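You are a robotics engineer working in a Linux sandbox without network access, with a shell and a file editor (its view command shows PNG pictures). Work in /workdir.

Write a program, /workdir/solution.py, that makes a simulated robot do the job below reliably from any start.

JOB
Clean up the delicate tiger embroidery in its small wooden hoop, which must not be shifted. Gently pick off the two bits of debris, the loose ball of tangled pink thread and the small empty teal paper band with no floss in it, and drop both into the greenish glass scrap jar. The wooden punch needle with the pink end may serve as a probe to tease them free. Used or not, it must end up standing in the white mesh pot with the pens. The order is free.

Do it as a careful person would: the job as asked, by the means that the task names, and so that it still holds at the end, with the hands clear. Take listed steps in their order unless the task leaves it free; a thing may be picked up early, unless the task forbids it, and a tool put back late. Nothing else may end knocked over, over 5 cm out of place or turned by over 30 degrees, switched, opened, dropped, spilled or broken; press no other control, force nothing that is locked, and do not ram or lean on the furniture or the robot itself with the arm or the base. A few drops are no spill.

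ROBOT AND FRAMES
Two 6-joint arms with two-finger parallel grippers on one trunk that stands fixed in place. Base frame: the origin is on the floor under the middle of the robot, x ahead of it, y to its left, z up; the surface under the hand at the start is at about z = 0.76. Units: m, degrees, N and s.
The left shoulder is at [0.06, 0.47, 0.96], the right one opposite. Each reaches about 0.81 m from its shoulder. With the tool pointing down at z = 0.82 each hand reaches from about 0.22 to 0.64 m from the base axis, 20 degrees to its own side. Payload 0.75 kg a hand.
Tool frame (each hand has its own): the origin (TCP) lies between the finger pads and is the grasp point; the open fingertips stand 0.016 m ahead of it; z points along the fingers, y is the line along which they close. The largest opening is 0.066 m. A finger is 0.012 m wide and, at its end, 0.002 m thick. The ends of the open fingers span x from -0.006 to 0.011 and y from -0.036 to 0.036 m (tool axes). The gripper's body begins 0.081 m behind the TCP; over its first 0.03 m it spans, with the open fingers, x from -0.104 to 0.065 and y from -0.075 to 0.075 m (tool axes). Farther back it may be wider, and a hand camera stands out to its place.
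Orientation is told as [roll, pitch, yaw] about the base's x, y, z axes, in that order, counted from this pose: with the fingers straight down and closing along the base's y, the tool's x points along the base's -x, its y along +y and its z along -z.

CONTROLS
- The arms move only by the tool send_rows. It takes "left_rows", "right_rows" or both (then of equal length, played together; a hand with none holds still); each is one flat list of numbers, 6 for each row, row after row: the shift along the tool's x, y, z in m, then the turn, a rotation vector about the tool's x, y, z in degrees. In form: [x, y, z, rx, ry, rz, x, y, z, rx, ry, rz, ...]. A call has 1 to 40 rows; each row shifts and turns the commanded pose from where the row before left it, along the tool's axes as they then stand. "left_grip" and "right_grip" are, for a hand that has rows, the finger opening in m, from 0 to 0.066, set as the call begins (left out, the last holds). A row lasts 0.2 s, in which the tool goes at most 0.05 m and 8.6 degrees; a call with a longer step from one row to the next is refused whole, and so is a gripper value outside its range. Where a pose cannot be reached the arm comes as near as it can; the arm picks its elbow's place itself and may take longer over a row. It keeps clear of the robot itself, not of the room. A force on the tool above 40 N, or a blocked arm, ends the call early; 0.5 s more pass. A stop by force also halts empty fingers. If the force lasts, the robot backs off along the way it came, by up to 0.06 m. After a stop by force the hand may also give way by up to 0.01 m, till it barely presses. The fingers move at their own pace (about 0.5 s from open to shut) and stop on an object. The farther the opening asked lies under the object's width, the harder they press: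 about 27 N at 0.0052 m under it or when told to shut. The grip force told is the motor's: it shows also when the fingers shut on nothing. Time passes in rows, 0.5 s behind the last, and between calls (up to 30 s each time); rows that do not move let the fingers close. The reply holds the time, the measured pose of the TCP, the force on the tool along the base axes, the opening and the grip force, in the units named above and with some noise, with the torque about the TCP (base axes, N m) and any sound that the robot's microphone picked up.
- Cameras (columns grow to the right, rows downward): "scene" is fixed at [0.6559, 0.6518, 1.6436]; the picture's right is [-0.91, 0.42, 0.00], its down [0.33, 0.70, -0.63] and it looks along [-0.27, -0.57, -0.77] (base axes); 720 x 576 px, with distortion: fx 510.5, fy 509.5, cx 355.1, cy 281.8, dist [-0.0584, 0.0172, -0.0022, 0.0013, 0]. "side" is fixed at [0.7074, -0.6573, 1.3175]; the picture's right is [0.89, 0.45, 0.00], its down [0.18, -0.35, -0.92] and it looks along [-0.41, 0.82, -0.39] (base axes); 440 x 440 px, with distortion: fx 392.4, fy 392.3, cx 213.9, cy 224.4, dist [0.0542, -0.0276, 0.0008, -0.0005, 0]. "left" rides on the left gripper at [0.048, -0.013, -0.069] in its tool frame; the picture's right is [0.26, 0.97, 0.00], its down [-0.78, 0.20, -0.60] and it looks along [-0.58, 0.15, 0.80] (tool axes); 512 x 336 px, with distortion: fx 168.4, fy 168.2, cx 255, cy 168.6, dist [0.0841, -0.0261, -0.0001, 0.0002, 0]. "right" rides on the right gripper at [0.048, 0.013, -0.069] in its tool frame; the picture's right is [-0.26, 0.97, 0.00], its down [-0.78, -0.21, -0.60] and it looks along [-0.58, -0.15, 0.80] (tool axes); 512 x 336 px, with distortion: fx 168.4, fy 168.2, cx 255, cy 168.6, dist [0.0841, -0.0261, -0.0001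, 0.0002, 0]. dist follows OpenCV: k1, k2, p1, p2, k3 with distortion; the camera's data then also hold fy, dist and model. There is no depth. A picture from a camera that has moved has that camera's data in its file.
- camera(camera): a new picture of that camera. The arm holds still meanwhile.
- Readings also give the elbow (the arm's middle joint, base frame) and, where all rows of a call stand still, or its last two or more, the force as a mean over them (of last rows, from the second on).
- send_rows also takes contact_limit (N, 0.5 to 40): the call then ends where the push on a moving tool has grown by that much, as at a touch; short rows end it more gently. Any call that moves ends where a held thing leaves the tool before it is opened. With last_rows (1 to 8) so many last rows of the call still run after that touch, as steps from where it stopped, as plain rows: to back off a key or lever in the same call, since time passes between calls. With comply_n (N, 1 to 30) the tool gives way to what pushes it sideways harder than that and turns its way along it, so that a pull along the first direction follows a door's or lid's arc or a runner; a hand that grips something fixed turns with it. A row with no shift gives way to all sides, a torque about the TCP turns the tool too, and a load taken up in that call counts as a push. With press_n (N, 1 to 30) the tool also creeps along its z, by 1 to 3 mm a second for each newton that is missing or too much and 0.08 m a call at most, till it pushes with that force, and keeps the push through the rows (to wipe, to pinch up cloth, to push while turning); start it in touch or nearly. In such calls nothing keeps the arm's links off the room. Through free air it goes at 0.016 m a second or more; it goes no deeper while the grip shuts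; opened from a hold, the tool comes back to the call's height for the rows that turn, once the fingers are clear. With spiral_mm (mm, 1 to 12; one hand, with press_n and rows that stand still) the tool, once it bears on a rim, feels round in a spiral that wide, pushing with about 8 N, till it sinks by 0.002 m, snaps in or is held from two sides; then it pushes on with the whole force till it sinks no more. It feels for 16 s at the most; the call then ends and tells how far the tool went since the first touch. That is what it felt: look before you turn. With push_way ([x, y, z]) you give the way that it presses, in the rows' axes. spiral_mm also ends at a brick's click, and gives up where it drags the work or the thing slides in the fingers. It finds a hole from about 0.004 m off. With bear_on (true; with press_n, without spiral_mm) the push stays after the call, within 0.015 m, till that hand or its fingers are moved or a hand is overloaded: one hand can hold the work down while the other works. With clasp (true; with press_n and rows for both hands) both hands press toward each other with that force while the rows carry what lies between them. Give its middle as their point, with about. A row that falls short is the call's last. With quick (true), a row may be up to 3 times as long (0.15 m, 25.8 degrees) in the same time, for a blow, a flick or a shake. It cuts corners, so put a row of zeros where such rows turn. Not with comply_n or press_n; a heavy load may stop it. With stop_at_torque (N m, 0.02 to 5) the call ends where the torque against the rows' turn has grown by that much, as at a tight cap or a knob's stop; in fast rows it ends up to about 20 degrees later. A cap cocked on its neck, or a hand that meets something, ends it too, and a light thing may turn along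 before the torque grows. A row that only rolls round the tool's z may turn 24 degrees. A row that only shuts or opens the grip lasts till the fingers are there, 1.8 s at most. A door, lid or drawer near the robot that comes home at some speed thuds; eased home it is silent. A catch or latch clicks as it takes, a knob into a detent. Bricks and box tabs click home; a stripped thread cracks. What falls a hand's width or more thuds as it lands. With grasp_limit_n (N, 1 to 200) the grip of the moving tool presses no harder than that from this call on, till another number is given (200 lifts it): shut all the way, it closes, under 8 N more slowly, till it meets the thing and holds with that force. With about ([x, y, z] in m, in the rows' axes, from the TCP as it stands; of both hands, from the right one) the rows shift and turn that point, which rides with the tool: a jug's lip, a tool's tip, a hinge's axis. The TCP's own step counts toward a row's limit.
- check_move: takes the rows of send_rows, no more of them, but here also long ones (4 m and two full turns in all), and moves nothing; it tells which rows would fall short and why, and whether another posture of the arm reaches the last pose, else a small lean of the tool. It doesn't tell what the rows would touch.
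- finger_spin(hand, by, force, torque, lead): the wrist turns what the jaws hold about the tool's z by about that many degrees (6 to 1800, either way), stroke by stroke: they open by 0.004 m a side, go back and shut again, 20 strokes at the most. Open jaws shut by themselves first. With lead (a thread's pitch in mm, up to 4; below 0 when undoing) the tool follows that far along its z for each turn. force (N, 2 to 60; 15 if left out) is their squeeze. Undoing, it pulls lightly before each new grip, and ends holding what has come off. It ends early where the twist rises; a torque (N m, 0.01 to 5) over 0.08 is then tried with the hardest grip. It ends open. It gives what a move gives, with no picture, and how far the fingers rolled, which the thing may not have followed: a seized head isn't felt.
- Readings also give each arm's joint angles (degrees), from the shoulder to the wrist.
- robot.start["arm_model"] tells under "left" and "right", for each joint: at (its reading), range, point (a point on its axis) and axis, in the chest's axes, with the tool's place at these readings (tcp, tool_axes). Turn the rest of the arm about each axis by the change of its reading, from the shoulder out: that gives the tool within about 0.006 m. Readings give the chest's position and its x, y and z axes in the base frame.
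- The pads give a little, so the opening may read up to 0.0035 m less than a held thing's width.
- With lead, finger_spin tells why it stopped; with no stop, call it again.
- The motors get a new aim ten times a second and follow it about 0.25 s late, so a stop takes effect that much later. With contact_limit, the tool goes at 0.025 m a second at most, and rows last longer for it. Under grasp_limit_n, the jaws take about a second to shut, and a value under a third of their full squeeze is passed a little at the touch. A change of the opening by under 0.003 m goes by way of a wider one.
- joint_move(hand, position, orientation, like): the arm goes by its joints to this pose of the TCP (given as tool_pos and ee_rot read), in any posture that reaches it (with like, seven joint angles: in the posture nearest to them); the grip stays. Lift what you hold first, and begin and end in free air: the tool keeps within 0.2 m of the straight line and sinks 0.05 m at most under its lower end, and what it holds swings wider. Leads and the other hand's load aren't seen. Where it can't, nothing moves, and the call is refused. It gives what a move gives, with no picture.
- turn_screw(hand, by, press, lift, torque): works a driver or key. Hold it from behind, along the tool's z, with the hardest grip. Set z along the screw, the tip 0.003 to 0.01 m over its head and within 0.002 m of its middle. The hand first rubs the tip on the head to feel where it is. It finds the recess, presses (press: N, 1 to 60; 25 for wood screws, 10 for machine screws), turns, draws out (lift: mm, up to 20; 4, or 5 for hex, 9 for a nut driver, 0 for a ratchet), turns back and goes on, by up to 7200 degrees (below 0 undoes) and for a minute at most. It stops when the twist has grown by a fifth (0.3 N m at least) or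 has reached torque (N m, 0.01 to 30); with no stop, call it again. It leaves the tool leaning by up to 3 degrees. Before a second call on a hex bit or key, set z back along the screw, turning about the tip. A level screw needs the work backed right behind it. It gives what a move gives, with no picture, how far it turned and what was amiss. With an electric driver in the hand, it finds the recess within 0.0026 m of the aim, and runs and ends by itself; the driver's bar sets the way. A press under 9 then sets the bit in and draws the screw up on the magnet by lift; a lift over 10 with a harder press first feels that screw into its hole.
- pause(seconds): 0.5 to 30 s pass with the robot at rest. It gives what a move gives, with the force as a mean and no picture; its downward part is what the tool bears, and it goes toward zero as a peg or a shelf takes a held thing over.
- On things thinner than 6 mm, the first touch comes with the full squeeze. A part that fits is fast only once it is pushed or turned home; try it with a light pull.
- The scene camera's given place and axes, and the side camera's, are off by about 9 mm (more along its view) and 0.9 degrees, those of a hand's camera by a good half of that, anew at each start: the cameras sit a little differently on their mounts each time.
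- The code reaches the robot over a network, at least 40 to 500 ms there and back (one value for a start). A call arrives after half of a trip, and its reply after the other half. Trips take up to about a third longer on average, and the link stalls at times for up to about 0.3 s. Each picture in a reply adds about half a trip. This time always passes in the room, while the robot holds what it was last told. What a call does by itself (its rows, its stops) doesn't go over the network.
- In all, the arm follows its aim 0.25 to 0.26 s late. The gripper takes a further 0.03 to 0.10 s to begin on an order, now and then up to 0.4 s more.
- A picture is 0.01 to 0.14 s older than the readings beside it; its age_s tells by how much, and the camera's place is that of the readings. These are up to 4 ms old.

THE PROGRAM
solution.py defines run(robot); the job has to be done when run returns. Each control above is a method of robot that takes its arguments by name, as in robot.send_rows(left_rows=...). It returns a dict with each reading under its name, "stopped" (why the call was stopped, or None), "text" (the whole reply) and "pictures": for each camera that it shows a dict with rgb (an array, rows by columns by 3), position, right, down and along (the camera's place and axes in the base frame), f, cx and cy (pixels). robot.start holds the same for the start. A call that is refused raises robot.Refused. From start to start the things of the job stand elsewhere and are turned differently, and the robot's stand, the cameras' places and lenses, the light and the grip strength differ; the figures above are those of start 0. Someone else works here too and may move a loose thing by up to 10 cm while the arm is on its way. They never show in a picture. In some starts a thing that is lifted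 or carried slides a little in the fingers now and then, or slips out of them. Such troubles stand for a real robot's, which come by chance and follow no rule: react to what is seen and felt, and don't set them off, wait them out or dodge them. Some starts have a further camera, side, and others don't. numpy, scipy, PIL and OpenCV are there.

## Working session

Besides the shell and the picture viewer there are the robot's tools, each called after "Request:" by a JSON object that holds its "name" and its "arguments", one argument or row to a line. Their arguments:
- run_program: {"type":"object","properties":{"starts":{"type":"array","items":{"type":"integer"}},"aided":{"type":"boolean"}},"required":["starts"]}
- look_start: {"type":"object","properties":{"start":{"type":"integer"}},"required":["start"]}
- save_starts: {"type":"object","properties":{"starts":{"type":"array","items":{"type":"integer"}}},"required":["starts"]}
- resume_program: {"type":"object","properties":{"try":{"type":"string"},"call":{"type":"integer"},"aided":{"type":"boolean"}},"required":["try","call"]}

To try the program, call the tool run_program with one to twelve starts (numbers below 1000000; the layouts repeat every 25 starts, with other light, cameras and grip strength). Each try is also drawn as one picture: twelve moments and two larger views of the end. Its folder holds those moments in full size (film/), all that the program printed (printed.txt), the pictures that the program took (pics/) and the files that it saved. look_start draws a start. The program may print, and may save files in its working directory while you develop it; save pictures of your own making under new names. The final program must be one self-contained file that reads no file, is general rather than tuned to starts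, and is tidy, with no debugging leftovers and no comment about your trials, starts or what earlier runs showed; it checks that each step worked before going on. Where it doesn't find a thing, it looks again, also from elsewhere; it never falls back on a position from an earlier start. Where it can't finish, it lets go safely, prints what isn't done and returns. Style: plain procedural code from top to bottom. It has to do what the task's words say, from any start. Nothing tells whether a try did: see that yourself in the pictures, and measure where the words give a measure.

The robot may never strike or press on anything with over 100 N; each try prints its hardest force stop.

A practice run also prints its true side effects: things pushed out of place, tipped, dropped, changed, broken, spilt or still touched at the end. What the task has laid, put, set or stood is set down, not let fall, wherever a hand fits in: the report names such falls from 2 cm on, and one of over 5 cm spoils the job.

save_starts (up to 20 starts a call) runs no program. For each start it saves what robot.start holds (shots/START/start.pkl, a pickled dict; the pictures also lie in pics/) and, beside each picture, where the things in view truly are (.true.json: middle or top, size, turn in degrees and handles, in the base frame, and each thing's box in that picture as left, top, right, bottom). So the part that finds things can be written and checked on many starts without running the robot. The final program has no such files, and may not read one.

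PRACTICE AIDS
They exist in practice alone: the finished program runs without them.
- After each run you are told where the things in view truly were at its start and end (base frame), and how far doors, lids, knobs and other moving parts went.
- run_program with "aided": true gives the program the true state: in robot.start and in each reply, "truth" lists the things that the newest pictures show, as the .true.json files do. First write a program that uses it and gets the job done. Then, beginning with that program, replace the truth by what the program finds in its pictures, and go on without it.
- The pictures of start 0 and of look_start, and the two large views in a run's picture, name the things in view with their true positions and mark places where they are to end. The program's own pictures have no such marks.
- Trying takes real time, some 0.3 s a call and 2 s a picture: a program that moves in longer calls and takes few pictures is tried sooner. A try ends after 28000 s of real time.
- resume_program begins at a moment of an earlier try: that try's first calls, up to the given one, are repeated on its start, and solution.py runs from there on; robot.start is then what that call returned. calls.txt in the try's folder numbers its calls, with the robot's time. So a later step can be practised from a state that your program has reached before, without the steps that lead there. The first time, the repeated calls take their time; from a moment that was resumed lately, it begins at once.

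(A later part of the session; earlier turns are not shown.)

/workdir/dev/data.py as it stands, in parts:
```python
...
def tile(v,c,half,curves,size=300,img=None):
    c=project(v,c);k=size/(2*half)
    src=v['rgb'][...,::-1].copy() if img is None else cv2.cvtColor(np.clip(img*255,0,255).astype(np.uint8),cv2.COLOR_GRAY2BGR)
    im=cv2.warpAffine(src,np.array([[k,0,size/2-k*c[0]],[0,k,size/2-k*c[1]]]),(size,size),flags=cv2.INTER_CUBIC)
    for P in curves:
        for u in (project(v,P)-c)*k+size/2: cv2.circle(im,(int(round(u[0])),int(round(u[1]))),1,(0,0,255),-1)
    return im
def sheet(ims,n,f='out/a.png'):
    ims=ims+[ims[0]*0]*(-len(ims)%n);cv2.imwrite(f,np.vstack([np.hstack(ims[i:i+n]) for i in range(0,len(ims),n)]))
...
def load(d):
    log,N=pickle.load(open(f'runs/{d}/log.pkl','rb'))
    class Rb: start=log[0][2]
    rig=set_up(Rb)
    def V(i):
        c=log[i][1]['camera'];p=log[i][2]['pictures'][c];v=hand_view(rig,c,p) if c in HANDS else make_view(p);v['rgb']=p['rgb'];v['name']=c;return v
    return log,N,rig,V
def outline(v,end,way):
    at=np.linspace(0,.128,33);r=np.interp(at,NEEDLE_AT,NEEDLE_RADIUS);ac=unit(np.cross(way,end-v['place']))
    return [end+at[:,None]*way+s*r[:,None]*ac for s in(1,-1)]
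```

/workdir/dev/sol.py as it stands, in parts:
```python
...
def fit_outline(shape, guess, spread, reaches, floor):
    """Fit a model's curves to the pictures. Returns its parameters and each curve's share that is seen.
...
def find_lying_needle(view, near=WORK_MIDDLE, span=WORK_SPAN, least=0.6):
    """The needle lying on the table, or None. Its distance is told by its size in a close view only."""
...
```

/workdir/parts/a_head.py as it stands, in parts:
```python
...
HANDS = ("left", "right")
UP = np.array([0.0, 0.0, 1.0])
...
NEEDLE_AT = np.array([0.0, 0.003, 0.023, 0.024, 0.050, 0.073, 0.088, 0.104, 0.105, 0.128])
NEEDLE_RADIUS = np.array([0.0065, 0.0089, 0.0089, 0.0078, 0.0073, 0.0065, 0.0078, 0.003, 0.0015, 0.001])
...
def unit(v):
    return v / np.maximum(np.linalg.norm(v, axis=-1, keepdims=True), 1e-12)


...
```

```bash
cd /workdir && cat parts/f_needle.py parts/g_run.py; cat dev/build.sh; cat dev/ed.py; cat dev/rep.py; cat dev/data.py
```

```text
# ---------------------------------------------------------------- the needle

def watching_pose(rig, hand, azimuth, elevation, distance=0.27):
    """The tool pose from which a hand's camera looks at the pot's mouth, just past its fingertips."""
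    camera = rig["told mount"][hand][0]
    toward = -np.cos(elevation) * heading(azimuth) - np.sin(elevation) * UP
    axes = Rotation.align_vectors([toward, np.cross(heading(azimuth), UP)],
                                  [unit([0.018, 0, TIP_Z] - camera), [0, 1, 0]], weights=[100, 1])[0].as_matrix()
    return rig["known"]["pot"] + 0.11 * UP - distance * toward - axes @ camera, axes


def watching_poses(rig, hand):
    """The two poses farthest apart on the hand's side of the pot that it reaches, clear of the other hand."""
    place, axes = pose(rig, other(hand))
    taken, side = place - 0.12 * axes[:, 2], np.sign(SHOULDER[hand][1])
    poses = [watching_pose(rig, hand, *angles) for angles in np.radians(grid(side * np.arange(50, 121, 5), [38, 50]))]
    poses = [(place, axes) for place, axes in poses
             if joint_room(hand, place, axes) > 3 and flat_distance(place - 0.12 * axes[:, 2], taken) > 0.22]
    return max(combinations(poses, 2), key=lambda pair: np.linalg.norm(pair[0][0] - pair[1][0]), default=poses)


def watch_pot(rig, hand):
    """Views from this hand's watching poses, in the pot's own frame."""
    views = []
    if opening(rig, hand) < OPEN - 0.005:
        grip(rig, hand, OPEN)
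    for place, axes in sorted(watching_poses(rig, hand), key=lambda there: np.linalg.norm(there[0] - pose(rig, hand)[0])):
        if not drive(rig, hand, place, axes):
            continue
        view = look(rig, hand)
        pot = find_round(view, "pot", rig["known"]["pot"], 0.15)
        if pot:
            rig["known"]["pot"] = np.r_[(pot["foot"] + POT_TOP * pot["up"])[:2], TABLE_Z]
            views.append(seen_from_pot(view, pot))
    return views


def fixed_pot_views(rig):
    views = [look(rig, camera) for camera in rig["fixed"]]
    pots = [find_round(view, "pot", rig["known"]["pot"], 0.08) for view in views]
    return [seen_from_pot(view, pot) for view, pot in zip(views, pots) if pot]


def needle_pinch(needle, axes):
    """The tool's place for a grasp on the pink end with the fingertips down on the table."""
    middle = needle["end"] + NEEDLE_HELD_AT * needle["way"]
    return pinch_place(axes, NEEDLE_OPENING, middle, middle - NEEDLE_RADIUS.max() * UP)


def needle_grasp(rig, hand, needle):
    """Merit and axes of the best grasp. The fingers' slim side faces the tip, as it will the pot's rim."""
    pitch, roll = np.radians(grid(np.arange(-16, 17, 2), np.arange(-16, 17, 2))).T
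    axes = reaching_down(-unit(needle["way"] * [1, 1, 0]), pitch, roll)
    merit = grasp_merit(rig, hand, needle_pinch(needle, axes), axes, NEEDLE_OPENING, BULK) - 45 * pitch - 150 * roll ** 2
    return merit.max(), axes[merit.argmax()]


def pick_needle(rig, hand, needle):
    """Take the lying needle and lift it. Returns its pose in the tool frame, or None."""
    def aim(needle):
        return needle_pinch(needle, axes), axes

    def find(view, needle, span):
        return find_lying_needle(view, needle["end"], span, 0.3)

    grip(rig, hand, NEEDLE_OPENING)
    view = hover(rig, hand, needle["end"] + 0.03 * needle["way"], 0.15)
    needle = view and find_lying_needle(view, needle["end"], 0.15, 0.5)
    merit, axes = needle_grasp(rig, hand, needle) if needle else (-np.inf, None)
    needle, level = close_in(rig, hand, needle, aim, find, [0.06]) if np.isfinite(merit) else (None, None)
    if needle is None:
        return None
    sink(rig, hand, level - 0.0015)
    note("down", pose(rig, hand)[0] - aim(needle)[0])
    grip(rig, hand, 0.0)
    place, axes = pose(rig, hand)
    note("shut", place - aim(needle)[0], opening(rig, hand))
    held = {"end": (needle["end"] - place) @ axes * [1, 0, 1], "way": unit(needle["way"] @ axes * [1, 0, 1])}
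    return held if lift(rig, hand, 0.05 * UP) else None


def pen_gap(points, pens):
    return np.min([np.ones(points.shape[:-1])] + [segment_distance(points, *pen) - PEN_RADIUS for pen in pens], axis=0)


def plan_standing(rig, hand, held, pens):
    """Where the needle is best stood: its tip in the pot's frame and the tool's axes, or None.

    The hand comes from the robot's side. The needle leans away from it, toward a free stretch of the rim.
    """
    azimuth, lean = np.radians(grid(np.sign(-SHOULDER[hand][1]) * np.arange(-20, 61, 5), np.arange(6, 22, 3))).T
    slope = np.arctan2(held["way"][2], held["way"][0])
    axes = reaching_down(heading(azimuth), np.pi / 2 - lean - slope)
    offsets = axes @ (held["end"] + NEEDLE_LENGTH * held["way"])
    room = joint_room(hand, rig["known"]["pot"] - offsets, axes)
    spots = grid(*[np.arange(-0.03, 0.031, 0.003)] * 2, [POT_FLOOR + NEEDLE_GAP])
    along = np.linspace(0, NEEDLE_LENGTH, 17)
    swept = np.maximum.accumulate(np.interp(NEEDLE_LENGTH - along, NEEDLE_AT, NEEDLE_RADIUS))
    around = [(foot - rig["known"]["pot"], radius, height) for foot, radius, height in obstacles(rig, ["jar"])]
    best, gripper = None, gripper_points(NEEDLE_RELEASE)
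    for index in np.flatnonzero(room > 5):
        path = spots[:, None] - along[:, None] * (axes[index] @ held["way"])
        wall_gap = np.where(path[..., 2] < POT_TOP + 0.005, POT_INNER - np.linalg.norm(path[..., :2], axis=-1), 1)
        gap = (np.minimum(wall_gap, pen_gap(path, pens)) - swept).min(1)
        tips, gap, forward = spots[gap > -0.002], gap[gap > -0.002], heading(azimuth[index])
        if not len(tips):
            continue
        body = placed(gripper, tips - offsets[index], axes[index])
        free = np.min([clearance(body, around + [(np.zeros(3), POT_RADIUS, POT_TOP)]),
                       body[..., 2].min(1) - 0.012, pen_gap(body, pens).min(1)], axis=0)
        fall = np.sqrt(np.maximum((POT_INNER - 0.008) ** 2 - (tips @ np.cross(UP, forward)) ** 2, 0)) - tips @ forward
        fallen = (tips - NEEDLE_GAP * UP)[:, None] + along[:, None] * unit(fall[:, None] * forward + POT_TOP * UP)[:, None]
        merit = (np.minimum(gap, free) + 0.2 * (np.minimum(free, 0.015) + gap) + 1e-4 * min(room[index], 20)
                 + np.minimum((pen_gap(fallen, pens) - swept).min(1), 0) - 0.05 * fall)
        if best is None or merit.max() > best[0]:
            best = merit.max(), tips[merit.argmax()], axes[index], gap[merit.argmax()], free[merit.argmax()], np.degrees([azimuth[index], lean[index]]), room[index]
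    note("plan", best and best[:2] + best[3:])
    return best[1:3] if best and best[0] > -0.015 else None


def insert_needle(rig, hand, held, pens):
    """Lower the needle into the pot in stages, measured by the other hand. Returns whether its tip is down.

    The last stretch, on which the mesh hides the needle, goes by the arm's readings.
    """
    plan, pot = plan_standing(rig, hand, held, pens), rig["known"]["pot"]
    if plan is None:
        return False
    tip, axes = plan
    way, span = axes @ held["way"], 0.028

    def goal(short):
        fixed = swing(axes @ held["way"], way) @ axes
        return pot + tip - (short + NEEDLE_LENGTH) * way - fixed @ held["end"], fixed

    if not travel(rig, hand, *goal(0.125), goal(0.125)[0][2] + 0.025):
        return False
    stages = [0.125, 0.105, 0.05]
    for _ in range(8):
        views = watch_pot(rig, other(hand)) + fixed_pot_views(rig)
        place, axes = pose(rig, hand)
        needle = find_held_needle(views, place + axes @ held["end"] - pot, axes @ held["way"], span)
        if needle is None or not holds(rig, hand) or flat_distance(pot, rig["known"]["pot"]) > 0.02:
            return False
        note("drift", needle["end"] - (place + axes @ held["end"] - pot), needle["way"] - axes @ held["way"])
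        held, span = {"end": (pot + needle["end"] - place) @ axes, "way": needle["way"] @ axes}, 0.01
        ends = needle["end"] + np.outer([0, NEEDLE_LENGTH], needle["way"]) - tip
        short, astray = -ends[1] @ way, np.linalg.norm(np.cross(ends, way), axis=1).max()
        note("stage", stages, short, astray, ends[1], joints(hand, place, axes))
        if stages[0] > 0.11 or astray < 0.005:
            stages = stages[1:]
        if not stages:
            break
        if not drive(rig, hand, *goal(stages[0]), 0.008):
            return False
    else:
        return False
    place, axes = goal(0.0)
    for height in (0.025, 0.01):
        if not drive(rig, hand, *(goal(height) if height > 0.01 else (place - height * sinking(hand, place), axes)), 0.006):
            return False
    sink(rig, hand, place[2])
    note("in", pose(rig, hand)[0] - place, Rotation.from_matrix(pose(rig, hand)[1] @ axes.T).as_rotvec(degrees=True))
    return holds(rig, hand) and np.linalg.norm(pose(rig, hand)[0] - place) < 0.012


def withdraw(rig, hand):
    """Take the hand straight up until a held needle clears the pens."""
    place, axes = pose(rig, hand)
    drive(rig, hand, np.r_[place[:2], max(place[2], TABLE_Z + 0.27)], axes, 0.015)


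def needle_stands(rig, hand):
    """Whether this hand and the fixed cameras see the needle standing in the pot."""
    park(rig, other(hand))
    stands = find_standing_needle(watch_pot(rig, hand) + fixed_pot_views(rig))
    park(rig, hand)
    return stands


def survey_pens(rig):
    """The pens' places in the pot, or None if the pot is not found."""
    hand = nearest_hand(rig["known"].get("pot", WORK_MIDDLE))
    view, pot = sight(rig, hand, "pot", 0.22)
    pens = pot and find_pens([seen_from_pot(view, pot)] + watch_pot(rig, hand))
    note("pens", pens)
    park(rig, hand)
    return pens


def stand_needle(rig):
    """Stand the needle in the pot. Returns whether it was seen to stand there."""
    hand, held, pens = HANDS[0], None, None
    for _ in range(ATTEMPTS):
        if not (held and holds(rig, hand)):
            needle = next(filter(None, map(find_lying_needle, views_all_over(rig))), None)
            pens = survey_pens(rig)
            if pens is None or needle is None:
                return pens is not None and needle_stands(rig, nearest_hand(rig["known"]["pot"]))
            hand = max(HANDS, key=lambda hand: needle_grasp(rig, hand, needle)[0])
            note("hand", hand, needle, [needle_grasp(rig, hand, needle)[0] for hand in HANDS])
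            held = pick_needle(rig, hand, needle)
            note("in hand", held)
            if held is None:
                continue
        if insert_needle(rig, hand, held, pens):
            grip(rig, hand, NEEDLE_RELEASE)
            place, axes = pose(rig, hand)
            drive(rig, hand, place - 0.05 * axes[:, 2] + 0.015 * UP, axes, 0.006)
            withdraw(rig, hand)
            if needle_stands(rig, other(hand)):
                return True
        withdraw(rig, hand)
        park(rig, other(hand))
    put_back(rig, hand)
    return False


# ---------------------------------------------------------------- the job

def run(robot):
    rig = set_up(robot)
    to_do = {name: f"the {name} is not in the scrap jar" for name in DEBRIS}
    to_do["needle"] = "the punch needle does not stand in the pen pot"
    try:
        for name in ROUND:
            locate(rig, name)
        views = [look(rig, camera) for camera in rig["fixed"]]
        rig["first views"] = [(view, find_round(view, "hoop")) for view in views]
        for name in DEBRIS:
            if clear_debris(rig, name):
                del to_do[name]
        if stand_needle(rig):
            del to_do["needle"]
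    except robot.Refused as refusal:
        print("The robot refused a move:", refusal)
    for hand in HANDS:
        put_back(rig, hand)
        park(rig, hand)
    print("Not done: " + "; ".join(to_do.values()) + "." if to_do else "Done.")
cd /workdir; cat parts/[a-y]_*.py > dev/sol.py
case "$1" in
 final) cp dev/sol.py solution.py;;
 dev) cat dev/sol.py $2 dev/hook.py > solution.py;;
esac
import re
def sub(f,a,b,n=1):
    f='parts/'+f; s=open(f).read(); assert s.count(a)>=1,(f,a); open(f,'w').write(s.replace(a,b) if n==0 else s.replace(a,b,n))
def func(f,name,new):
    f='parts/'+f; s=open(f).read(); m=re.search(r'^def %s\(.*?(?=^def |^# ----|\Z)'%name,s,re.S|re.M); assert m,name
    open(f,'w').write(s[:m.start()]+new.strip('\n')+('\n\n\n' if new.strip() else '')+s[m.end():])
import sys,glob,pickle,numpy as np
np.set_printoptions(suppress=True,linewidth=200,precision=1)
for f in sorted(glob.glob('runs/%s*/log.pkl'%sys.argv[1])):
    log,N=pickle.load(open(f,'rb')); out=[]; lift=[]
    def flush():
        if lift: out.append('lift(tilt %.1f miss %d)'%(max([l[1] for l in lift if l]+[0]),sum(l is None for l in lift))); lift.clear()
    nl=0
    for n in N:
        k=n[1]
        if k=='lift': lift.append(n[3]); continue
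        flush()
        if k=='off': nl+=1
        if k=='shut' and isinstance(n[2],str): out.append('%s[%d] gap %.1f w %.1f'%(n[2].split()[1],nl,n[3]*1e3,n[4]*1e3)); nl=0
        elif k=='shut': out.append('needle[%d] w %.1f'%(nl,n[3]*1e3)); nl=0
        if k=='in jar': out.append('jar:%d'%n[3])
        if k=='hand': out.append('\n     '+n[2])
        if k=='in hand': out.append('held %s slope %.0f'%(n[2]['end'][[0,2]]*1e3,np.degrees(n[2]['way'][2])) if n[2] else 'NOT HELD')
        if k=='plan': out.append('plan %s gap %.1f free %.1f %s'%(n[2][1][:2]*1e3,n[2][2]*1e3,n[2][3]*1e3,n[2][4]) if n[2] else 'NO PLAN')
        if k=='held': out.append('r%.2f'%np.sort(n[2]['rating'])[-2])
        if k=='stage': out.append('st%.0f/%.1f'%(n[3]*1e3,n[4]*1e3))
        if k=='in': out.append('in %s'%(n[2]*1e3))
        if k=='standing': out.append('stand %.2f'%n[2])
        if k=='candidate': out.append('cand %s %s'%(n[2]['foot'][:2]*1e3,n[3]))
    th=''
    if 'truth' in log[0][2]:
        tops=[t['top_z'] for l in log for t in l[2].get('truth',[]) if t['name']=='parked thread']; th='thread top %d'%(max(tops+[0])*1e3-773)
    print(f[9:-8],th,'|',' '.join(out))
import sys; sys.path.insert(0,'dev')
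import pickle,json,glob,numpy as np,cv2,time
np.set_printoptions(suppress=True,linewidth=200,precision=4)
from sol import *
DOWN=np.diag([-1.,1,-1])
def rot(e): return Rotation.from_euler('xyz',e,degrees=True).as_matrix()@DOWN
def truth(th):
    T={}
    for t in th:
        if t['name']!='thread tangle' or t['centre'][2]>.776: T[t['name']]=np.array(t['centre'])
    N={'hoop':'tiger embroidery hoop','jar':'scrap jar','pot':'pen pot','needle':'punch needle','band':'empty skein band','tangle':'thread tangle'}
    T={k:T[v] for k,v in N.items()};T['hoop']=T['hoop']-[.004,0,0];return T
def mounts(st):
    M={}
    for h in HANDS:
        v=make_view(st['pictures'][h]);R=rot(st[h+'_ee_rot']);p=np.array(st[h+'_tool_pos'])
        v['place'],v['axes']=R.T@(v['place']-p),R.T@v['axes'];M[h]=((v['place'],v['axes']),find_mount(v,st[h+'_grip_width']))
    return M
def hview(p,h,M):
    v=make_view(p)
    if h in M:
        (gp,gR),(tp,tR)=M[h];R=v['axes']@gR.T;t=v['place']-R@gp;v['place'],v['axes']=t+R@tp,R@tR;v['slack']=.07;v['tool']=(t,R)
    v['rgb']=p['rgb'];return v
def shots(n=range(40)):
    for s in n:
        st=pickle.load(open(f'shots/{s}/start.pkl','rb'))
        yield s,st,truth(sum([json.load(open(f'shots/{s}/pics/000_{c}.true.json'))['things'] for c in st['pictures']],[]))
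def logs():
    for f in sorted(glob.glob('runs/006*/log.pkl')):
        log,_=pickle.load(open(f,'rb'));st=log[0][1];M=mounts(st)
        yield f[9:16],truth(st['truth']),[(t,c,hview(p,c,M)) for t,r,l in log[1:] for c,p in r['pictures'].items()]
def tile(v,c,half,curves,size=300,img=None):
    c=project(v,c);k=size/(2*half)
    src=v['rgb'][...,::-1].copy() if img is None else cv2.cvtColor(np.clip(img*255,0,255).astype(np.uint8),cv2.COLOR_GRAY2BGR)
    im=cv2.warpAffine(src,np.array([[k,0,size/2-k*c[0]],[0,k,size/2-k*c[1]]]),(size,size),flags=cv2.INTER_CUBIC)
    for P in curves:
        for u in (project(v,P)-c)*k+size/2: cv2.circle(im,(int(round(u[0])),int(round(u[1]))),1,(0,0,255),-1)
    return im
def sheet(ims,n,f='out/a.png'):
    ims=ims+[ims[0]*0]*(-len(ims)%n);cv2.imwrite(f,np.vstack([np.hstack(ims[i:i+n]) for i in range(0,len(ims),n)]))
def rings_of(r,name):
    vals=np.r_[r['foot'],Rotation.from_matrix(swing(UP,r['up'])).as_rotvec()[:2]]
    return [ring(vals,*c[:2])[0][::3] for c in ROUND[name][4]]
import sol
sol.note=lambda *a:None
def load(d):
    log,N=pickle.load(open(f'runs/{d}/log.pkl','rb'))
    class Rb: start=log[0][2]
    rig=set_up(Rb)
    def V(i):
        c=log[i][1]['camera'];p=log[i][2]['pictures'][c];v=hand_view(rig,c,p) if c in HANDS else make_view(p);v['rgb']=p['rgb'];v['name']=c;return v
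    return log,N,rig,V
def outline(v,end,way):
    at=np.linspace(0,.128,33);r=np.interp(at,NEEDLE_AT,NEEDLE_RADIUS);ac=unit(np.cross(way,end-v['place']))
    return [end+at[:,None]*way+s*r[:,None]*ac for s in(1,-1)]
```

```bash
cd /workdir && python3 dev/rep.py 030; ls runs | tail -12; cat dev/hook.py; cat dev/calls.py; cat dev/sh.py; cat dev/tr.py; cat dev/pv.py; cat runs/030_start12/notes.txt | cut -c1-260 | head -70
```

```text
start10 thread top 27 | tangle[3] gap 11.3 w 0.1 tangle[0] gap 5.5 w 0.0 tangle[0] gap 3.4 w 0.0 jar:0 jar:0 cand [759.4 364. ] True cand [749.6 357.5] False jar:0 jar:0 cand [892.9 259.8] False jar:0 jar:0 cand [870.2 251. ] False jar:0 jar:0 cand [870. 251.] False jar:0 jar:0 cand [870.2 252.1] False jar:0 jar:0 cand [870.1 251.1] False jar:0 jar:0 cand [869.9 251.2] False jar:0 jar:0 cand [870.1 251.4] False jar:0 jar:0 cand [869.9 251. ] False band[3] gap 1.9 w 26.0 lift(tilt 0.7 miss 0) jar:304 
     left needle[3] w 17.8 held [-7.3  7. ] slope -3 plan [  9. -12.] gap 5.5 free 5.2 [-30.   6.] r0.67 st134/2.2 r0.84 st104/0.9 r0.79 st51/2.1 in [0.4 0.4 0.7] stand 0.62
start11 thread top 10 | tangle[3] gap 2.2 w 18.5 lift(tilt 0.6 miss 0) jar:42 band[3] gap 0.7 w 26.2 lift(tilt 0.3 miss 0) jar:296 
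     left NOT HELD 
     left NOT HELD 
     left NOT HELD 
     left NOT HELD 
     left NOT HELD 
     left NOT HELD 
     left NOT HELD 
     left NOT HELD 
     left NOT HELD 
     left NOT HELD
start12 thread top 10 | tangle[3] gap 3.2 w 22.4 lift(tilt 0.5 miss 0) jar:183 band[3] gap 6.8 w 0.4 band[0] gap 6.1 w 0.0 band[0] gap 5.8 w 21.6 lift(tilt 0.2 miss 0) band[3] gap 3.8 w 25.8 lift(tilt 0.5 miss 0) jar:368 
     left NOT HELD 
     left needle[14] w 17.6 held [-13.9  10. ] slope -1 plan [ 9. -6.] gap 6.2 free 6.3 [-20.   6.] r0.73 st122/21.6 r0.71 st107/1.3 r0.77 st50/1.5 in [ 0.5 -0.5  0.5] stand 0.62
start13 thread top 10 | tangle[3] gap 5.9 w 21.1 lift(tilt 0.3 miss 0) jar:182 band[3] gap 4.5 w 26.1 lift(tilt 0.5 miss 0) jar:319 
     left needle[4] w 17.7 held [-4.3  8.5] slope 2 plan [12. -9.] gap 5.1 free 9.4 [-25.   6.] r0.74 st137/9.6 r0.79 st106/1.1 r0.73 st52/1.6 in [-0.3 -0.3 -0.2] stand 0.67
start14 thread top 10 | tangle[3] gap 7.8 w 19.4 lift(tilt 0.4 miss 0) jar:145 band[3] gap 1.5 w 25.9 lift(tilt 0.6 miss 0) jar:312 
     left NOT HELD 
     left NOT HELD 
     left NOT HELD 
     left NOT HELD 
     left needle[33] w 17.4 held [-8.6  7. ] slope -5 plan [12. -6.] gap 3.7 free 3.6 [-20.   6.] r0.67 st136/13.9 r0.67 st105/2.0 r0.80 st48/2.5 in [ 1.4 -0.5 -0.8] stand 0.58
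start9 thread top 11 | tangle[3] gap 7.5 w 16.8 lift(tilt 0.8 miss 0) jar:203 band[3] gap 3.2 w 26.0 lift(tilt 0.4 miss 0) jar:178 
     left needle[6] w 17.4 held [-5.6 11.3] slope -2 plan [12. -6.] gap 5.8 free 8.8 [-20.   6.] r0.77 st141/12.9 r0.77 st107/2.4 r0.86 st51/2.4 in [-0.3  0.2 -0. ] stand 0.63
025_start6
026_start4
027_start4
028_start6
029_start4
029_start9
030_start10
030_start11
030_start12
030_start13
030_start14
030_start9


# ---- development hook (never in the final file)
import pickle as _pk, time as _tm
np.set_printoptions(suppress=True, linewidth=200, precision=4)
_run = run
class _Spy:
    def __init__(s, robot): s.r = robot; s.start = robot.start; s.Refused = robot.Refused; s.log = [('start', {}, robot.start)]
    def fill(s):
        s.start = dict(s.start); s.start['pictures'] = dict(s.start.get('pictures') or {})
        for c in ('left', 'right', 'scene'):
            if c not in s.start['pictures']: s.start['pictures'][c] = s.r.camera(camera=c)['pictures'][c]
        s.log = [('start', {}, s.start)]
    def __getattr__(s, n):
        f = getattr(s.r, n)
        def g(**kw):
            r = f(**kw); s.log.append((n, kw, r))
            if r.get('stopped'): print('  STOP', len(s.log) - 1, r['stopped'][:110]); _pk.dump((s.log, _NOTES), open('log.pkl', 'wb'))
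            return r
        return g
def run(robot):
    s = _Spy(robot); s.fill(); _SPY.append(s)
    try: _run(s)
    finally: _pk.dump((s.log, _NOTES), open('log.pkl', 'wb'))
_NOTES = []
def _f(x):
    if isinstance(x, dict): return '{' + ' '.join(k + ':' + _f(v) for k, v in x.items()) + '}'
    if isinstance(x, (list, tuple)) and x and not all(map(np.isscalar, x)): return '(' + ' '.join(map(_f, x)) + ')'
    if isinstance(x, (np.ndarray, list, tuple)): return '[' + ' '.join('%.4g' % round(v, 4) for v in np.ravel(x)) + ']'
    return '%.4g' % x if isinstance(x, (float, np.floating)) else str(x)
def note(*a):
    _NOTES.append((len(_SPY[0].log) - 1,) + a)
    with open('notes.txt', 'a') as f: f.write('%d ' % (len(_SPY[0].log) - 1) + ' '.join(map(_f, a)) + '\n')
_SPY = []
from data import *
log,N=pickle.load(open(f'runs/{sys.argv[1]}/log.pkl','rb'))
for i in range(int(sys.argv[2]),min(len(log),int(sys.argv[3])+1)):
    n,kw,r=log[i]
    if n!='send_rows': print(i,n,kw);continue
    h='left' if 'left_rows' in kw else 'right';rows=np.reshape(kw[h+'_rows'],(-1,6))
    print(i,h[0],len(rows),(rows.sum(0)*[1e3,1e3,1e3,1,1,1]).round(1),(np.array(r[h+'_tool_pos'])*1e3).round(1),r[h+'_ee_rot'],joints(h,np.array(r[h+'_tool_pos']),rot(r[h+'_ee_rot'])).round(1),r[h+'_grip_width'],r[h+'_finger_force'],r[h+'_ft_force'],r['stopped'] or '')
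import sys,glob,cv2,numpy as np
d=sys.argv[1];pat=sys.argv[2] if len(sys.argv)>2 else 'left'
fs=sorted(glob.glob(f'runs/{d}/pics/*{pat}*.png'))
if len(sys.argv)>3: fs=eval('fs['+sys.argv[3]+']')
ims=[]
for f in fs:
    im=cv2.imread(f)
    im=im[:260,76:436].copy() if im.shape[1]==512 else cv2.resize(im,(360,260))
    cv2.putText(im,f.split('/')[-1][:-4],(3,14),0,.5,(0,0,255),1);ims.append(im)
n=4;ims+=[ims[0]*0]*(-len(ims)%n);cv2.imwrite('out/a.png',np.vstack([np.hstack(ims[i:i+n]) for i in range(0,len(ims),n)]))
from data import *
log,N=pickle.load(open(f'runs/{sys.argv[1]}/log.pkl','rb'))
names=sys.argv[4].split(',') if len(sys.argv)>4 else ['pen pot','punch needle','pen']
last={}
for i in range(int(sys.argv[2]),min(len(log),int(sys.argv[3])+1)):
    n,kw,r=log[i];out=[]
    for t in r.get('truth',[]) if n in('camera','start') else []:
        if t['name'] in names:
            k=t['name']+(str(t['yaw']>0) if t['name']=='pen' else '')+(str(round(t['size'][0],3)) if 0 else '');val=([round(c*1e3) for c in t['centre']],t.get('yaw'),t.get('tilt'))
            if last.get(k)!=val: out.append((t['name'],*val));last[k]=val
    if out: print(i,*out)
from data import *
# pot close-ups: pv.py RUN from to
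log,N,rig,V=load(sys.argv[1]);ims=[]
pot=[t['centre'] for n,kw,r in log for t in r.get('truth',[]) if t['name']=='pen pot']
pot=np.array(pot[0] if pot else [.35,-.1,.81])
for i in range(int(sys.argv[2]),min(len(log),int(sys.argv[3])+1)):
    if log[i][0]=='camera':
        v=V(i);c=pot+[0,0,.03];half=.11*v['focal'][0]/np.linalg.norm(c-v['place'])
        im=tile(v,c,half,[],350);cv2.putText(im,f"{i} {v['name']}",(3,14),0,.5,(0,0,255),1);ims.append(im)
sheet(ims,4)
18 off 0.065 0.06134 [0.0005 -0.0049 0] [13.9 3 -74.6] [-13.57 23.04 28.21 9.62 74.21 59.63]
20 off 0.024 0.01587 [-0.0008 0.0017 0] [13.6 3.4 -75] [-13.18 24.31 39.4 10.31 64.76 58.65]
29 off 0.024 0.00911 [-0.0017 0.0031 0] [12.7 3.8 -75.2] [-13.04 23.76 39.47 10.15 65.06 59.04]
35 down thread tangle 0.00301 [-0.0021 0.0025 -0.0025] [-13.07 22.26 38.69 10.18 65.75 59.03]
37 shut thread tangle 0.00321 0.0224
39 lift 0.0106 ([0.0001 0.0001 0.0006] 0.4167 0.6444)
41 lift 0.0252 ([0.0004 0.0008 0.0001] 0.3586 0.6778)
43 lift 0.038 ([0.0006 0.0018 -0] 0.4772 0.7)
45 lift 0.052 ([0.0008 0.0025 -0.0004] 0.2529 0.7333)
47 lift 0.0637 ([0.0013 0.0033 -0.0003] 0.3327 0.7333)
49 lift 0.0726 ([0.0015 0.0039 -0.0007] 0.2272 0.7444)
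51 lift 0.0864 ([0.0014 0.005 -0.0003] 0.5242 0.7667)
58 jar [0.0019 0.0029 0.0003] 0.5949
65 in jar thread tangle 183 0.8052 [-0.0418 0.0282 0.2607]
77 off 0.065 0.06662 [-0.0001 -0.007 0] [3 -17.5 17.8] [-18.45 23.59 29.66 13.37 71.89 -39.54]
79 off 0.024 0.01534 [0.0002 0.002 0] [3 -16.3 17.5] [-17.52 24.52 41.31 13.33 62.1 -40.56]
89 off 0.024 0.00983 [-0.0004 0.0028 0] [3.2 -15.6 17.3] [-17.36 24.12 41.55 12.99 62.06 -40.15]
94 down paper band 0.00403 [-0.0011 0.0027 0.0007] [-17.36 23.37 41.8 13.01 62.05 -40.11]
96 shut paper band 0.00683 0.0004
107 down paper band 0.00613 [0.002 0.0016 0.0027] [-17.51 23.15 41.07 13.47 62.02 -40.31]
109 shut paper band 0.00613 0
123 down paper band 0.00513 [0.001 0.0024 0.0017] [-17.45 23.18 41.28 13.4 62.07 -40.64]
125 shut paper band 0.00583 0.0216
127 lift -0.0003 ([-0.0001 -0.0004 0.0003] 0.1604 0.5778)
139 off 0.065 0.06233 [0.0004 -0.0051 0] [3.2 -17.2 13.4] [-16.61 24.66 32.56 12.11 69.1 -33.54]
141 off 0.024 0.01838 [0.0024 0.0003 0] [3.1 -16.4 13.1] [-16.02 24.58 40.89 12.14 61.31 -34.25]
154 off 0.024 0.009304 [0.0009 0.0002 0] [3.2 -15.7 13.2] [-16.01 24.26 41.91 11.96 60.65 -34.46]
158 down paper band 0.004304 [0.0006 -0.0003 0.001] [-16.05 23.3 41.54 11.91 61.2 -34.32]
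160 shut paper band 0.003804 0.0258
162 lift 0.0076 ([-0.0001 0.0002 -0] 0.1105 0.6778)
164 lift 0.0301 ([0.0002 0.0015 -0.0001] 0.2415 0.8)
166 lift 0.0384 ([0.0004 0.0021 -0.0002] 0.2408 0.8333)
168 lift 0.0483 ([0.0003 0.0029 -0.0003] 0.266 0.8667)
170 lift 0.0637 ([0.0006 0.0037 -0.0005] 0.3288 0.7889)
172 lift 0.0754 ([0.0011 0.0046 -0.0004] 0.5408 0.8667)
174 lift 0.089 ([0.0012 0.0052 -0.0004] 0.3986 1)
181 jar [0.002 0.0008 0.0019] 0.5998
188 in jar paper band 368 0.8187 [-0.0426 0.0298 0.2595]
191 lying 1.173 {end:[0.4649 0.024 0.7521] way:[-0.9998 -0.0184 0.0082] rating:[0.9857]}
197 pens (([-0.0176 -0.0261 0.006] [0.0079 0.048 0.1244]) ([0.0011 0.0315 0.006] [-0.0141 -0.0466 0.1236]))
198 hand left {end:[0.4745 0.0125 0.769] way:[-0.9999 -0.0128 0]} [15.37 5.507]
203 lying 1.2 {end:[0.4851 0.0215 0.7611] way:[-0.9977 0.0459 0.0502] rating:[0.9857]}
207 lying 0.7714 {end:[0.4816 0.0216 0.7648] way:[-0.9991 0.0082 -0.042] rating:[0.6]}
207 off 0.06 0.0655 [-0.0058 0.0101 0] [-8 -3.9 -1] [-46.08 20.53 26.31 -2.99 75.82 -44.29]
209 lying 0.7714 {end:[0.4795 0.0201 0.7674] way:[-0.997 0.0147 -0.0756] rating:[0.5714]}
209 off 0.024 0.02096 [0.0037 -0.0021 0] [-8.1 -4 -1.5] [-46.43 16.47 26.4 -3.08 71.55 -43.89]
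211 lying 0.7714 {end:[0.4854 0.0197 0.7671] way:[-0.9998 0.0168 -0.0134] rating:[0.4571]}
211 off 0.024 0.01453 [-0.005 0.0004 0] [-7.5 -3.3 -1.5] [-46.47 16.99 28.51 -3.156 70.88 -43.91]
213 lying 0.7714 {end:[0.4856 0.0201 0.7663] way:[-0.9999 0.014 0.0002] rating:[0.4286]}
213 off 0.024 0.03044 [-0.0044 -0.0004 0] [-8.3 -4 -1.4] [-46.42 17.32 26.31 -3.202 72.35 -43.99]
215 lying 0.6286 {end:[0.48 0.0204 0.7663] way:[-0.998 0.0121 -0.062] rating:[0.5429]}
215 off 0.024 0.03142 [0.0076 0.0005 0] [-8.9 -4.6 -1] [-45.92 17.29 26.31 -3.241 71.47 -43.79]
217 lying 0.7714 {end:[0.4847 0.0194 0.7672] way:[-0.9996 0.0159 -0.0222] rating:[0.4857]}
217 off 0.024 0.01282 [-0.0056 -0.0001 0] [-7.3 -3.1 -1.8] [-46.59 16.78 28.4 -3.174 71.07 -43.76]
219 lying 0.7714 {end:[0.4861 0.0195 0.7678] way:[-0.9998 0.0156 -0.0158] rating:[0.4286]}
219 off 0.024 0.01649 [-0.0037 0.0015 0] [-7.5 -3.4 -1.6] [-46.28 16.77 27.57 -3.11 71.54 -43.67]
219 in hand None
222 lying 1.173 {end:[0.4646 0.0243 0.7517] way:[-0.9998 -0.0193 0.0081] rating:[1]}
228 pens (([-0.0176 -0.0261 0.006] [0.0079 0.048 0.1244]) ([0.0011 0.0315 0.006] [-0.0141 -0.0466 0.1236]))
229 hand left {end:[0.4745 0.0125 0.769] way:[-0.9999 -0.0137 0]} [15.38 5.483]
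234 lying 1.197 {end:[0.4844 0.0213 0.7602] way:[-0.9929 0.0629 0.1009] rating:[1]}
238 lying 0.8375 {end:[0.4817 0.0214 0.7657] way:[-0.9982 0.0087 -0.0592] rating:[0.6286]}
238 off 0.06 0.06175 [-0.0074 0.0079 0] [-8 -4 -1.4] [-46.36 20.24 26.31 -2.942 75.47 -44.15]
240 lying 0.7714 {end:[0.4794 0.02 0.7676] way:[-0.9964 0.0154 -0.0836] rating:[0.5714]}
240 off 0.024 0.02317 [0.0031 0.0012 0] [-7.8 -3.9 -1.4] [-46.33 17.15 27.26 -2.929 71.66 -43.94]
242 lying 0.7714 {end:[0.4848 0.0196 0.7671] way:[-0.9998 0.0143 -0.0169] rating:[0.4286]}
242 off 0.024 0.0178 [-0.0041 -0.0009 0] [-7.9 -3.7 -1.4] [-46.55 17.15 28.25 -3.135 70.72 -44.07]
244 lying 0.7714 {end:[0.4857 0.0202 0.7664] way:[-0.9999 0.0123 -0.0029] rating:[0.4429]}
244 off 0.024 0.03038 [-0.0035 -0.0006 0] [-8.5 -4 -1.4] [-46.31 17.31 26.31 -3.37 72.2 -43.83]
246 lying 0.7 {end:[0.4796 0.0204 0.7674] way:[-0.9973 0.0142 -0.0715] rating:[0.5429]}
```

View /workdir/start0/pics/000_scene.png

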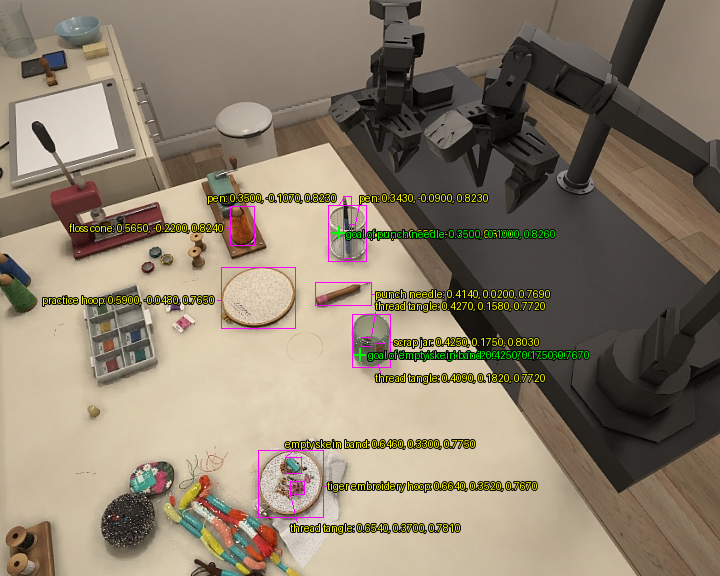

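```bash
cd /workdir && cat > dev/t1.py <<'E'
from data import *
log,N,rig,V=load(sys.argv[1]);ims=[]
for n in N:
    if n[1]=='lying' and log[n[0]][0]=='camera' and log[n[0]][1]['camera']=='left' and int(sys.argv[2])<=n[0]<=int(sys.argv[3]):
        v=V(n[0]);nd=n[3]
        im=tile(v,nd['end']+.04*nd['way'],90,outline(v,nd['end'],nd['way']),400);cv2.putText(im,f"{n[0]} {nd['end'][0]:.4f} {nd['rating'][0]:.2f}",(3,14),0,.5,(0,0,255),1);ims.append(im)
sheet(ims[:8],4)
E
python3 dev/t1.py 030_start12 203 219
```

```text
(no output)
```

View /workdir/out/a.png

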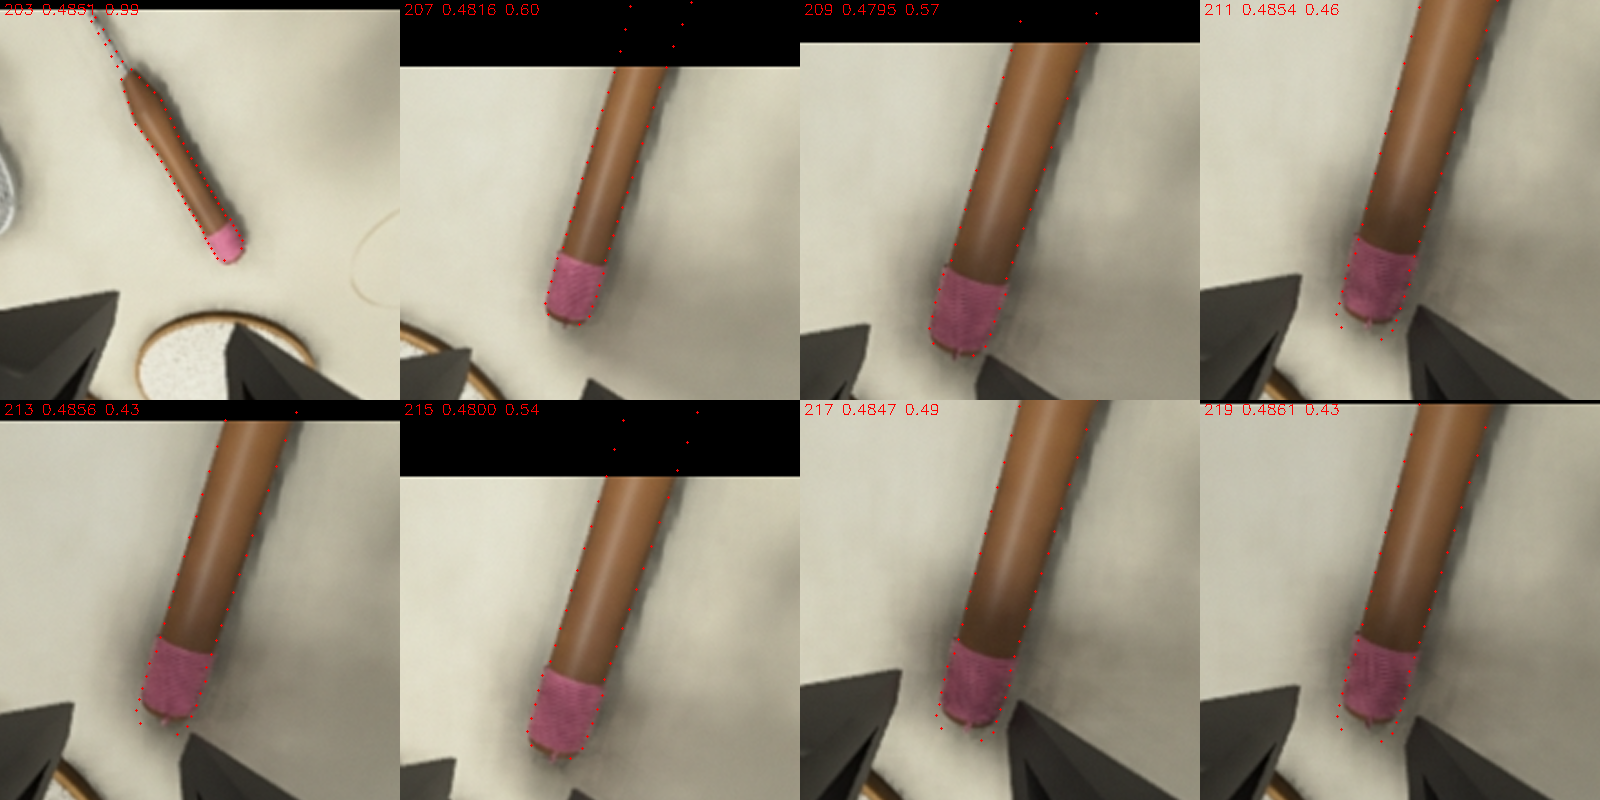

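```bash
cd /workdir && cat > dev/t2.py <<'E'
from data import *
import os
def fit2(views, end, way, spread):
    first = unit(np.cross(way, UP if abs(way[2]) < 0.9 else [1.0, 0.0, 0.0]))
    at = np.r_[np.linspace(0.006, 0.020, 6), np.linspace(0.028, 0.085, 16), np.linspace(0.091, 0.101, 6)]
    radius = np.interp(at, NEEDLE_AT, NEEDLE_RADIUS)
    slope = (np.interp(at + 1e-4, NEEDLE_AT, NEEDLE_RADIUS) - radius) / 1e-4
    arc = np.linspace(-0.8, 0.8, 7)[:, None]
    def pose(values):
        return end + values[:3], unit(way + values[3] * first + values[4] * np.cross(way, first))
    def shape(values):
        start, along = pose(values)
        curves = []
        for view in views:
            across = unit(np.cross(along, start - view["place"]))
            facing = np.cross(along, across)
            points = [start + at[:, None] * along + side * radius[:, None] * across for side in (1, -1)]
            tangents = [-side * along - slope[:, None] * across for side in (1, -1)]
            for place, size in ((0.0232, 0.009), (0.104, 0.002)):
                points.append(start + place * along + size * (np.cos(arc) * facing + np.sin(arc) * across))
                tangents.append(np.cos(arc) * across - np.sin(arc) * facing)
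            curves.append((view, view["unlike_wood"], 0, np.concatenate(points), np.concatenate(tangents)))
        return curves
    values, seen = fit_outline(shape, np.zeros(5), spread, RE, 0.008)
    start, along = pose(values)
    return {"end": start, "way": along, "rating": seen}
sol.fit_needle=fit2
for d in sorted(glob.glob('runs/030*/log.pkl')+glob.glob('runs/02[5-8]*/log.pkl')):
    log,N,rig,V=load(d[5:-8]);ns=[n for n in N if n[1]=='lying' and log[n[0]][0]=='camera' and log[n[0]][1]['camera']in HANDS][:9]
    vs=[V(n[0]) for n in ns]
    print(d[5:-8],'old',' '.join('%.0f/%.0f/%.0f(%.2f)'%(*(n[3]['end']*1e3-[400,0,700]),n[3]['rating'][0]) for n in ns))
    for RE in ((10,5,3,2),):
        o=[]
        for n,v in zip(ns,vs):
            r=find_lying_needle(v,n[3]['end'],.05,.3);o.append('%.0f/%.0f/%.0f(%.2f)'%(*(r['end']*1e3-[400,0,700]),r.get('rating',[9])[0]) if r else 'None')
        print(' '*len(d[5:-8]),'new',' '.join(o))
E
python3 dev/t2.py
```

```text
025_start4 old 80/24/62(0.99) 79/23/64(0.90) 83/22/69(0.41) 82/22/69(0.44)
           new 76/25/69(9.00) 79/23/64(0.90) 79/22/69(0.54) 79/22/69(0.53)
025_start6 old 80/16/62(0.90) 79/18/66(0.83) 79/19/70(0.51) 80/20/70(0.40)
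           new 76/15/69(9.00) 79/18/66(0.83) 79/19/70(0.51) 78/20/70(0.57)
026_start4 old 
           new 
027_start4 old 
           new 
028_start6 old 
           new 
030_start10 old 75/7/64(0.99) 77/15/72(0.63) 77/17/74(0.57) 77/17/74(0.57)
            new 73/9/69(9.00) 77/15/72(0.63) 77/17/74(0.57) 77/17/74(0.57)
030_start11 old 81/32/55(1.00) 80/28/64(0.66) 80/26/66(0.57) 80/26/67(0.57) 80/26/67(0.59) 80/26/66(0.59) 80/26/66(0.59) 80/26/67(0.59) 81/32/55(1.00)
            new 74/35/69(9.00) 80/28/64(0.66) 80/26/66(0.57) 80/26/66(0.57) 80/26/67(0.59) 80/26/66(0.59) 80/26/66(0.59) 80/26/67(0.59) 74/35/69(9.00)
030_start12 old 85/22/61(0.99) 82/22/65(0.60) 80/20/67(0.57) 85/20/67(0.46) 86/20/66(0.43) 80/20/66(0.54) 85/19/67(0.49) 86/20/68(0.43) 84/21/60(1.00)
            new 81/24/69(9.00) 82/22/65(0.60) 80/20/67(0.57) 79/20/67(0.60) 80/20/67(0.59) 80/20/66(0.54) 79/19/67(0.60) 79/20/68(0.56) 80/24/69(9.00)
030_start13 old 74/9/68(1.00) 76/14/73(0.67) 81/16/75(0.53) 82/16/75(0.47) 77/16/75(0.61)
            new 73/10/69(9.00) 76/14/73(0.67) 76/16/75(0.61) 76/15/75(0.61) 77/16/75(0.61)
030_start14 old 73/17/64(0.97) 77/21/71(0.61) 78/21/73(0.60) 83/22/72(0.47) 78/22/74(0.57) 83/22/73(0.46) 77/22/74(0.49) 83/22/73(0.47) 72/16/63(1.00)
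            new 70/18/69(9.00) 77/21/71(0.61) 78/21/73(0.61) 78/22/73(0.60) 78/22/74(0.57) 78/22/74(0.59) 78/22/74(0.57) 78/22/74(0.59) 69/18/69(9.00)
030_start9 old 78/8/66(1.00) 77/12/72(0.61) 77/14/75(0.59) 83/16/74(0.46) 78/14/75(0.54) 78/14/75(0.41) 78/15/75(0.57)
           new 76/10/69(9.00) 77/12/72(0.61) 77/14/75(0.57) 78/15/75(0.59) 78/14/75(0.54) 78/15/74(0.57) 78/15/75(0.57)
```

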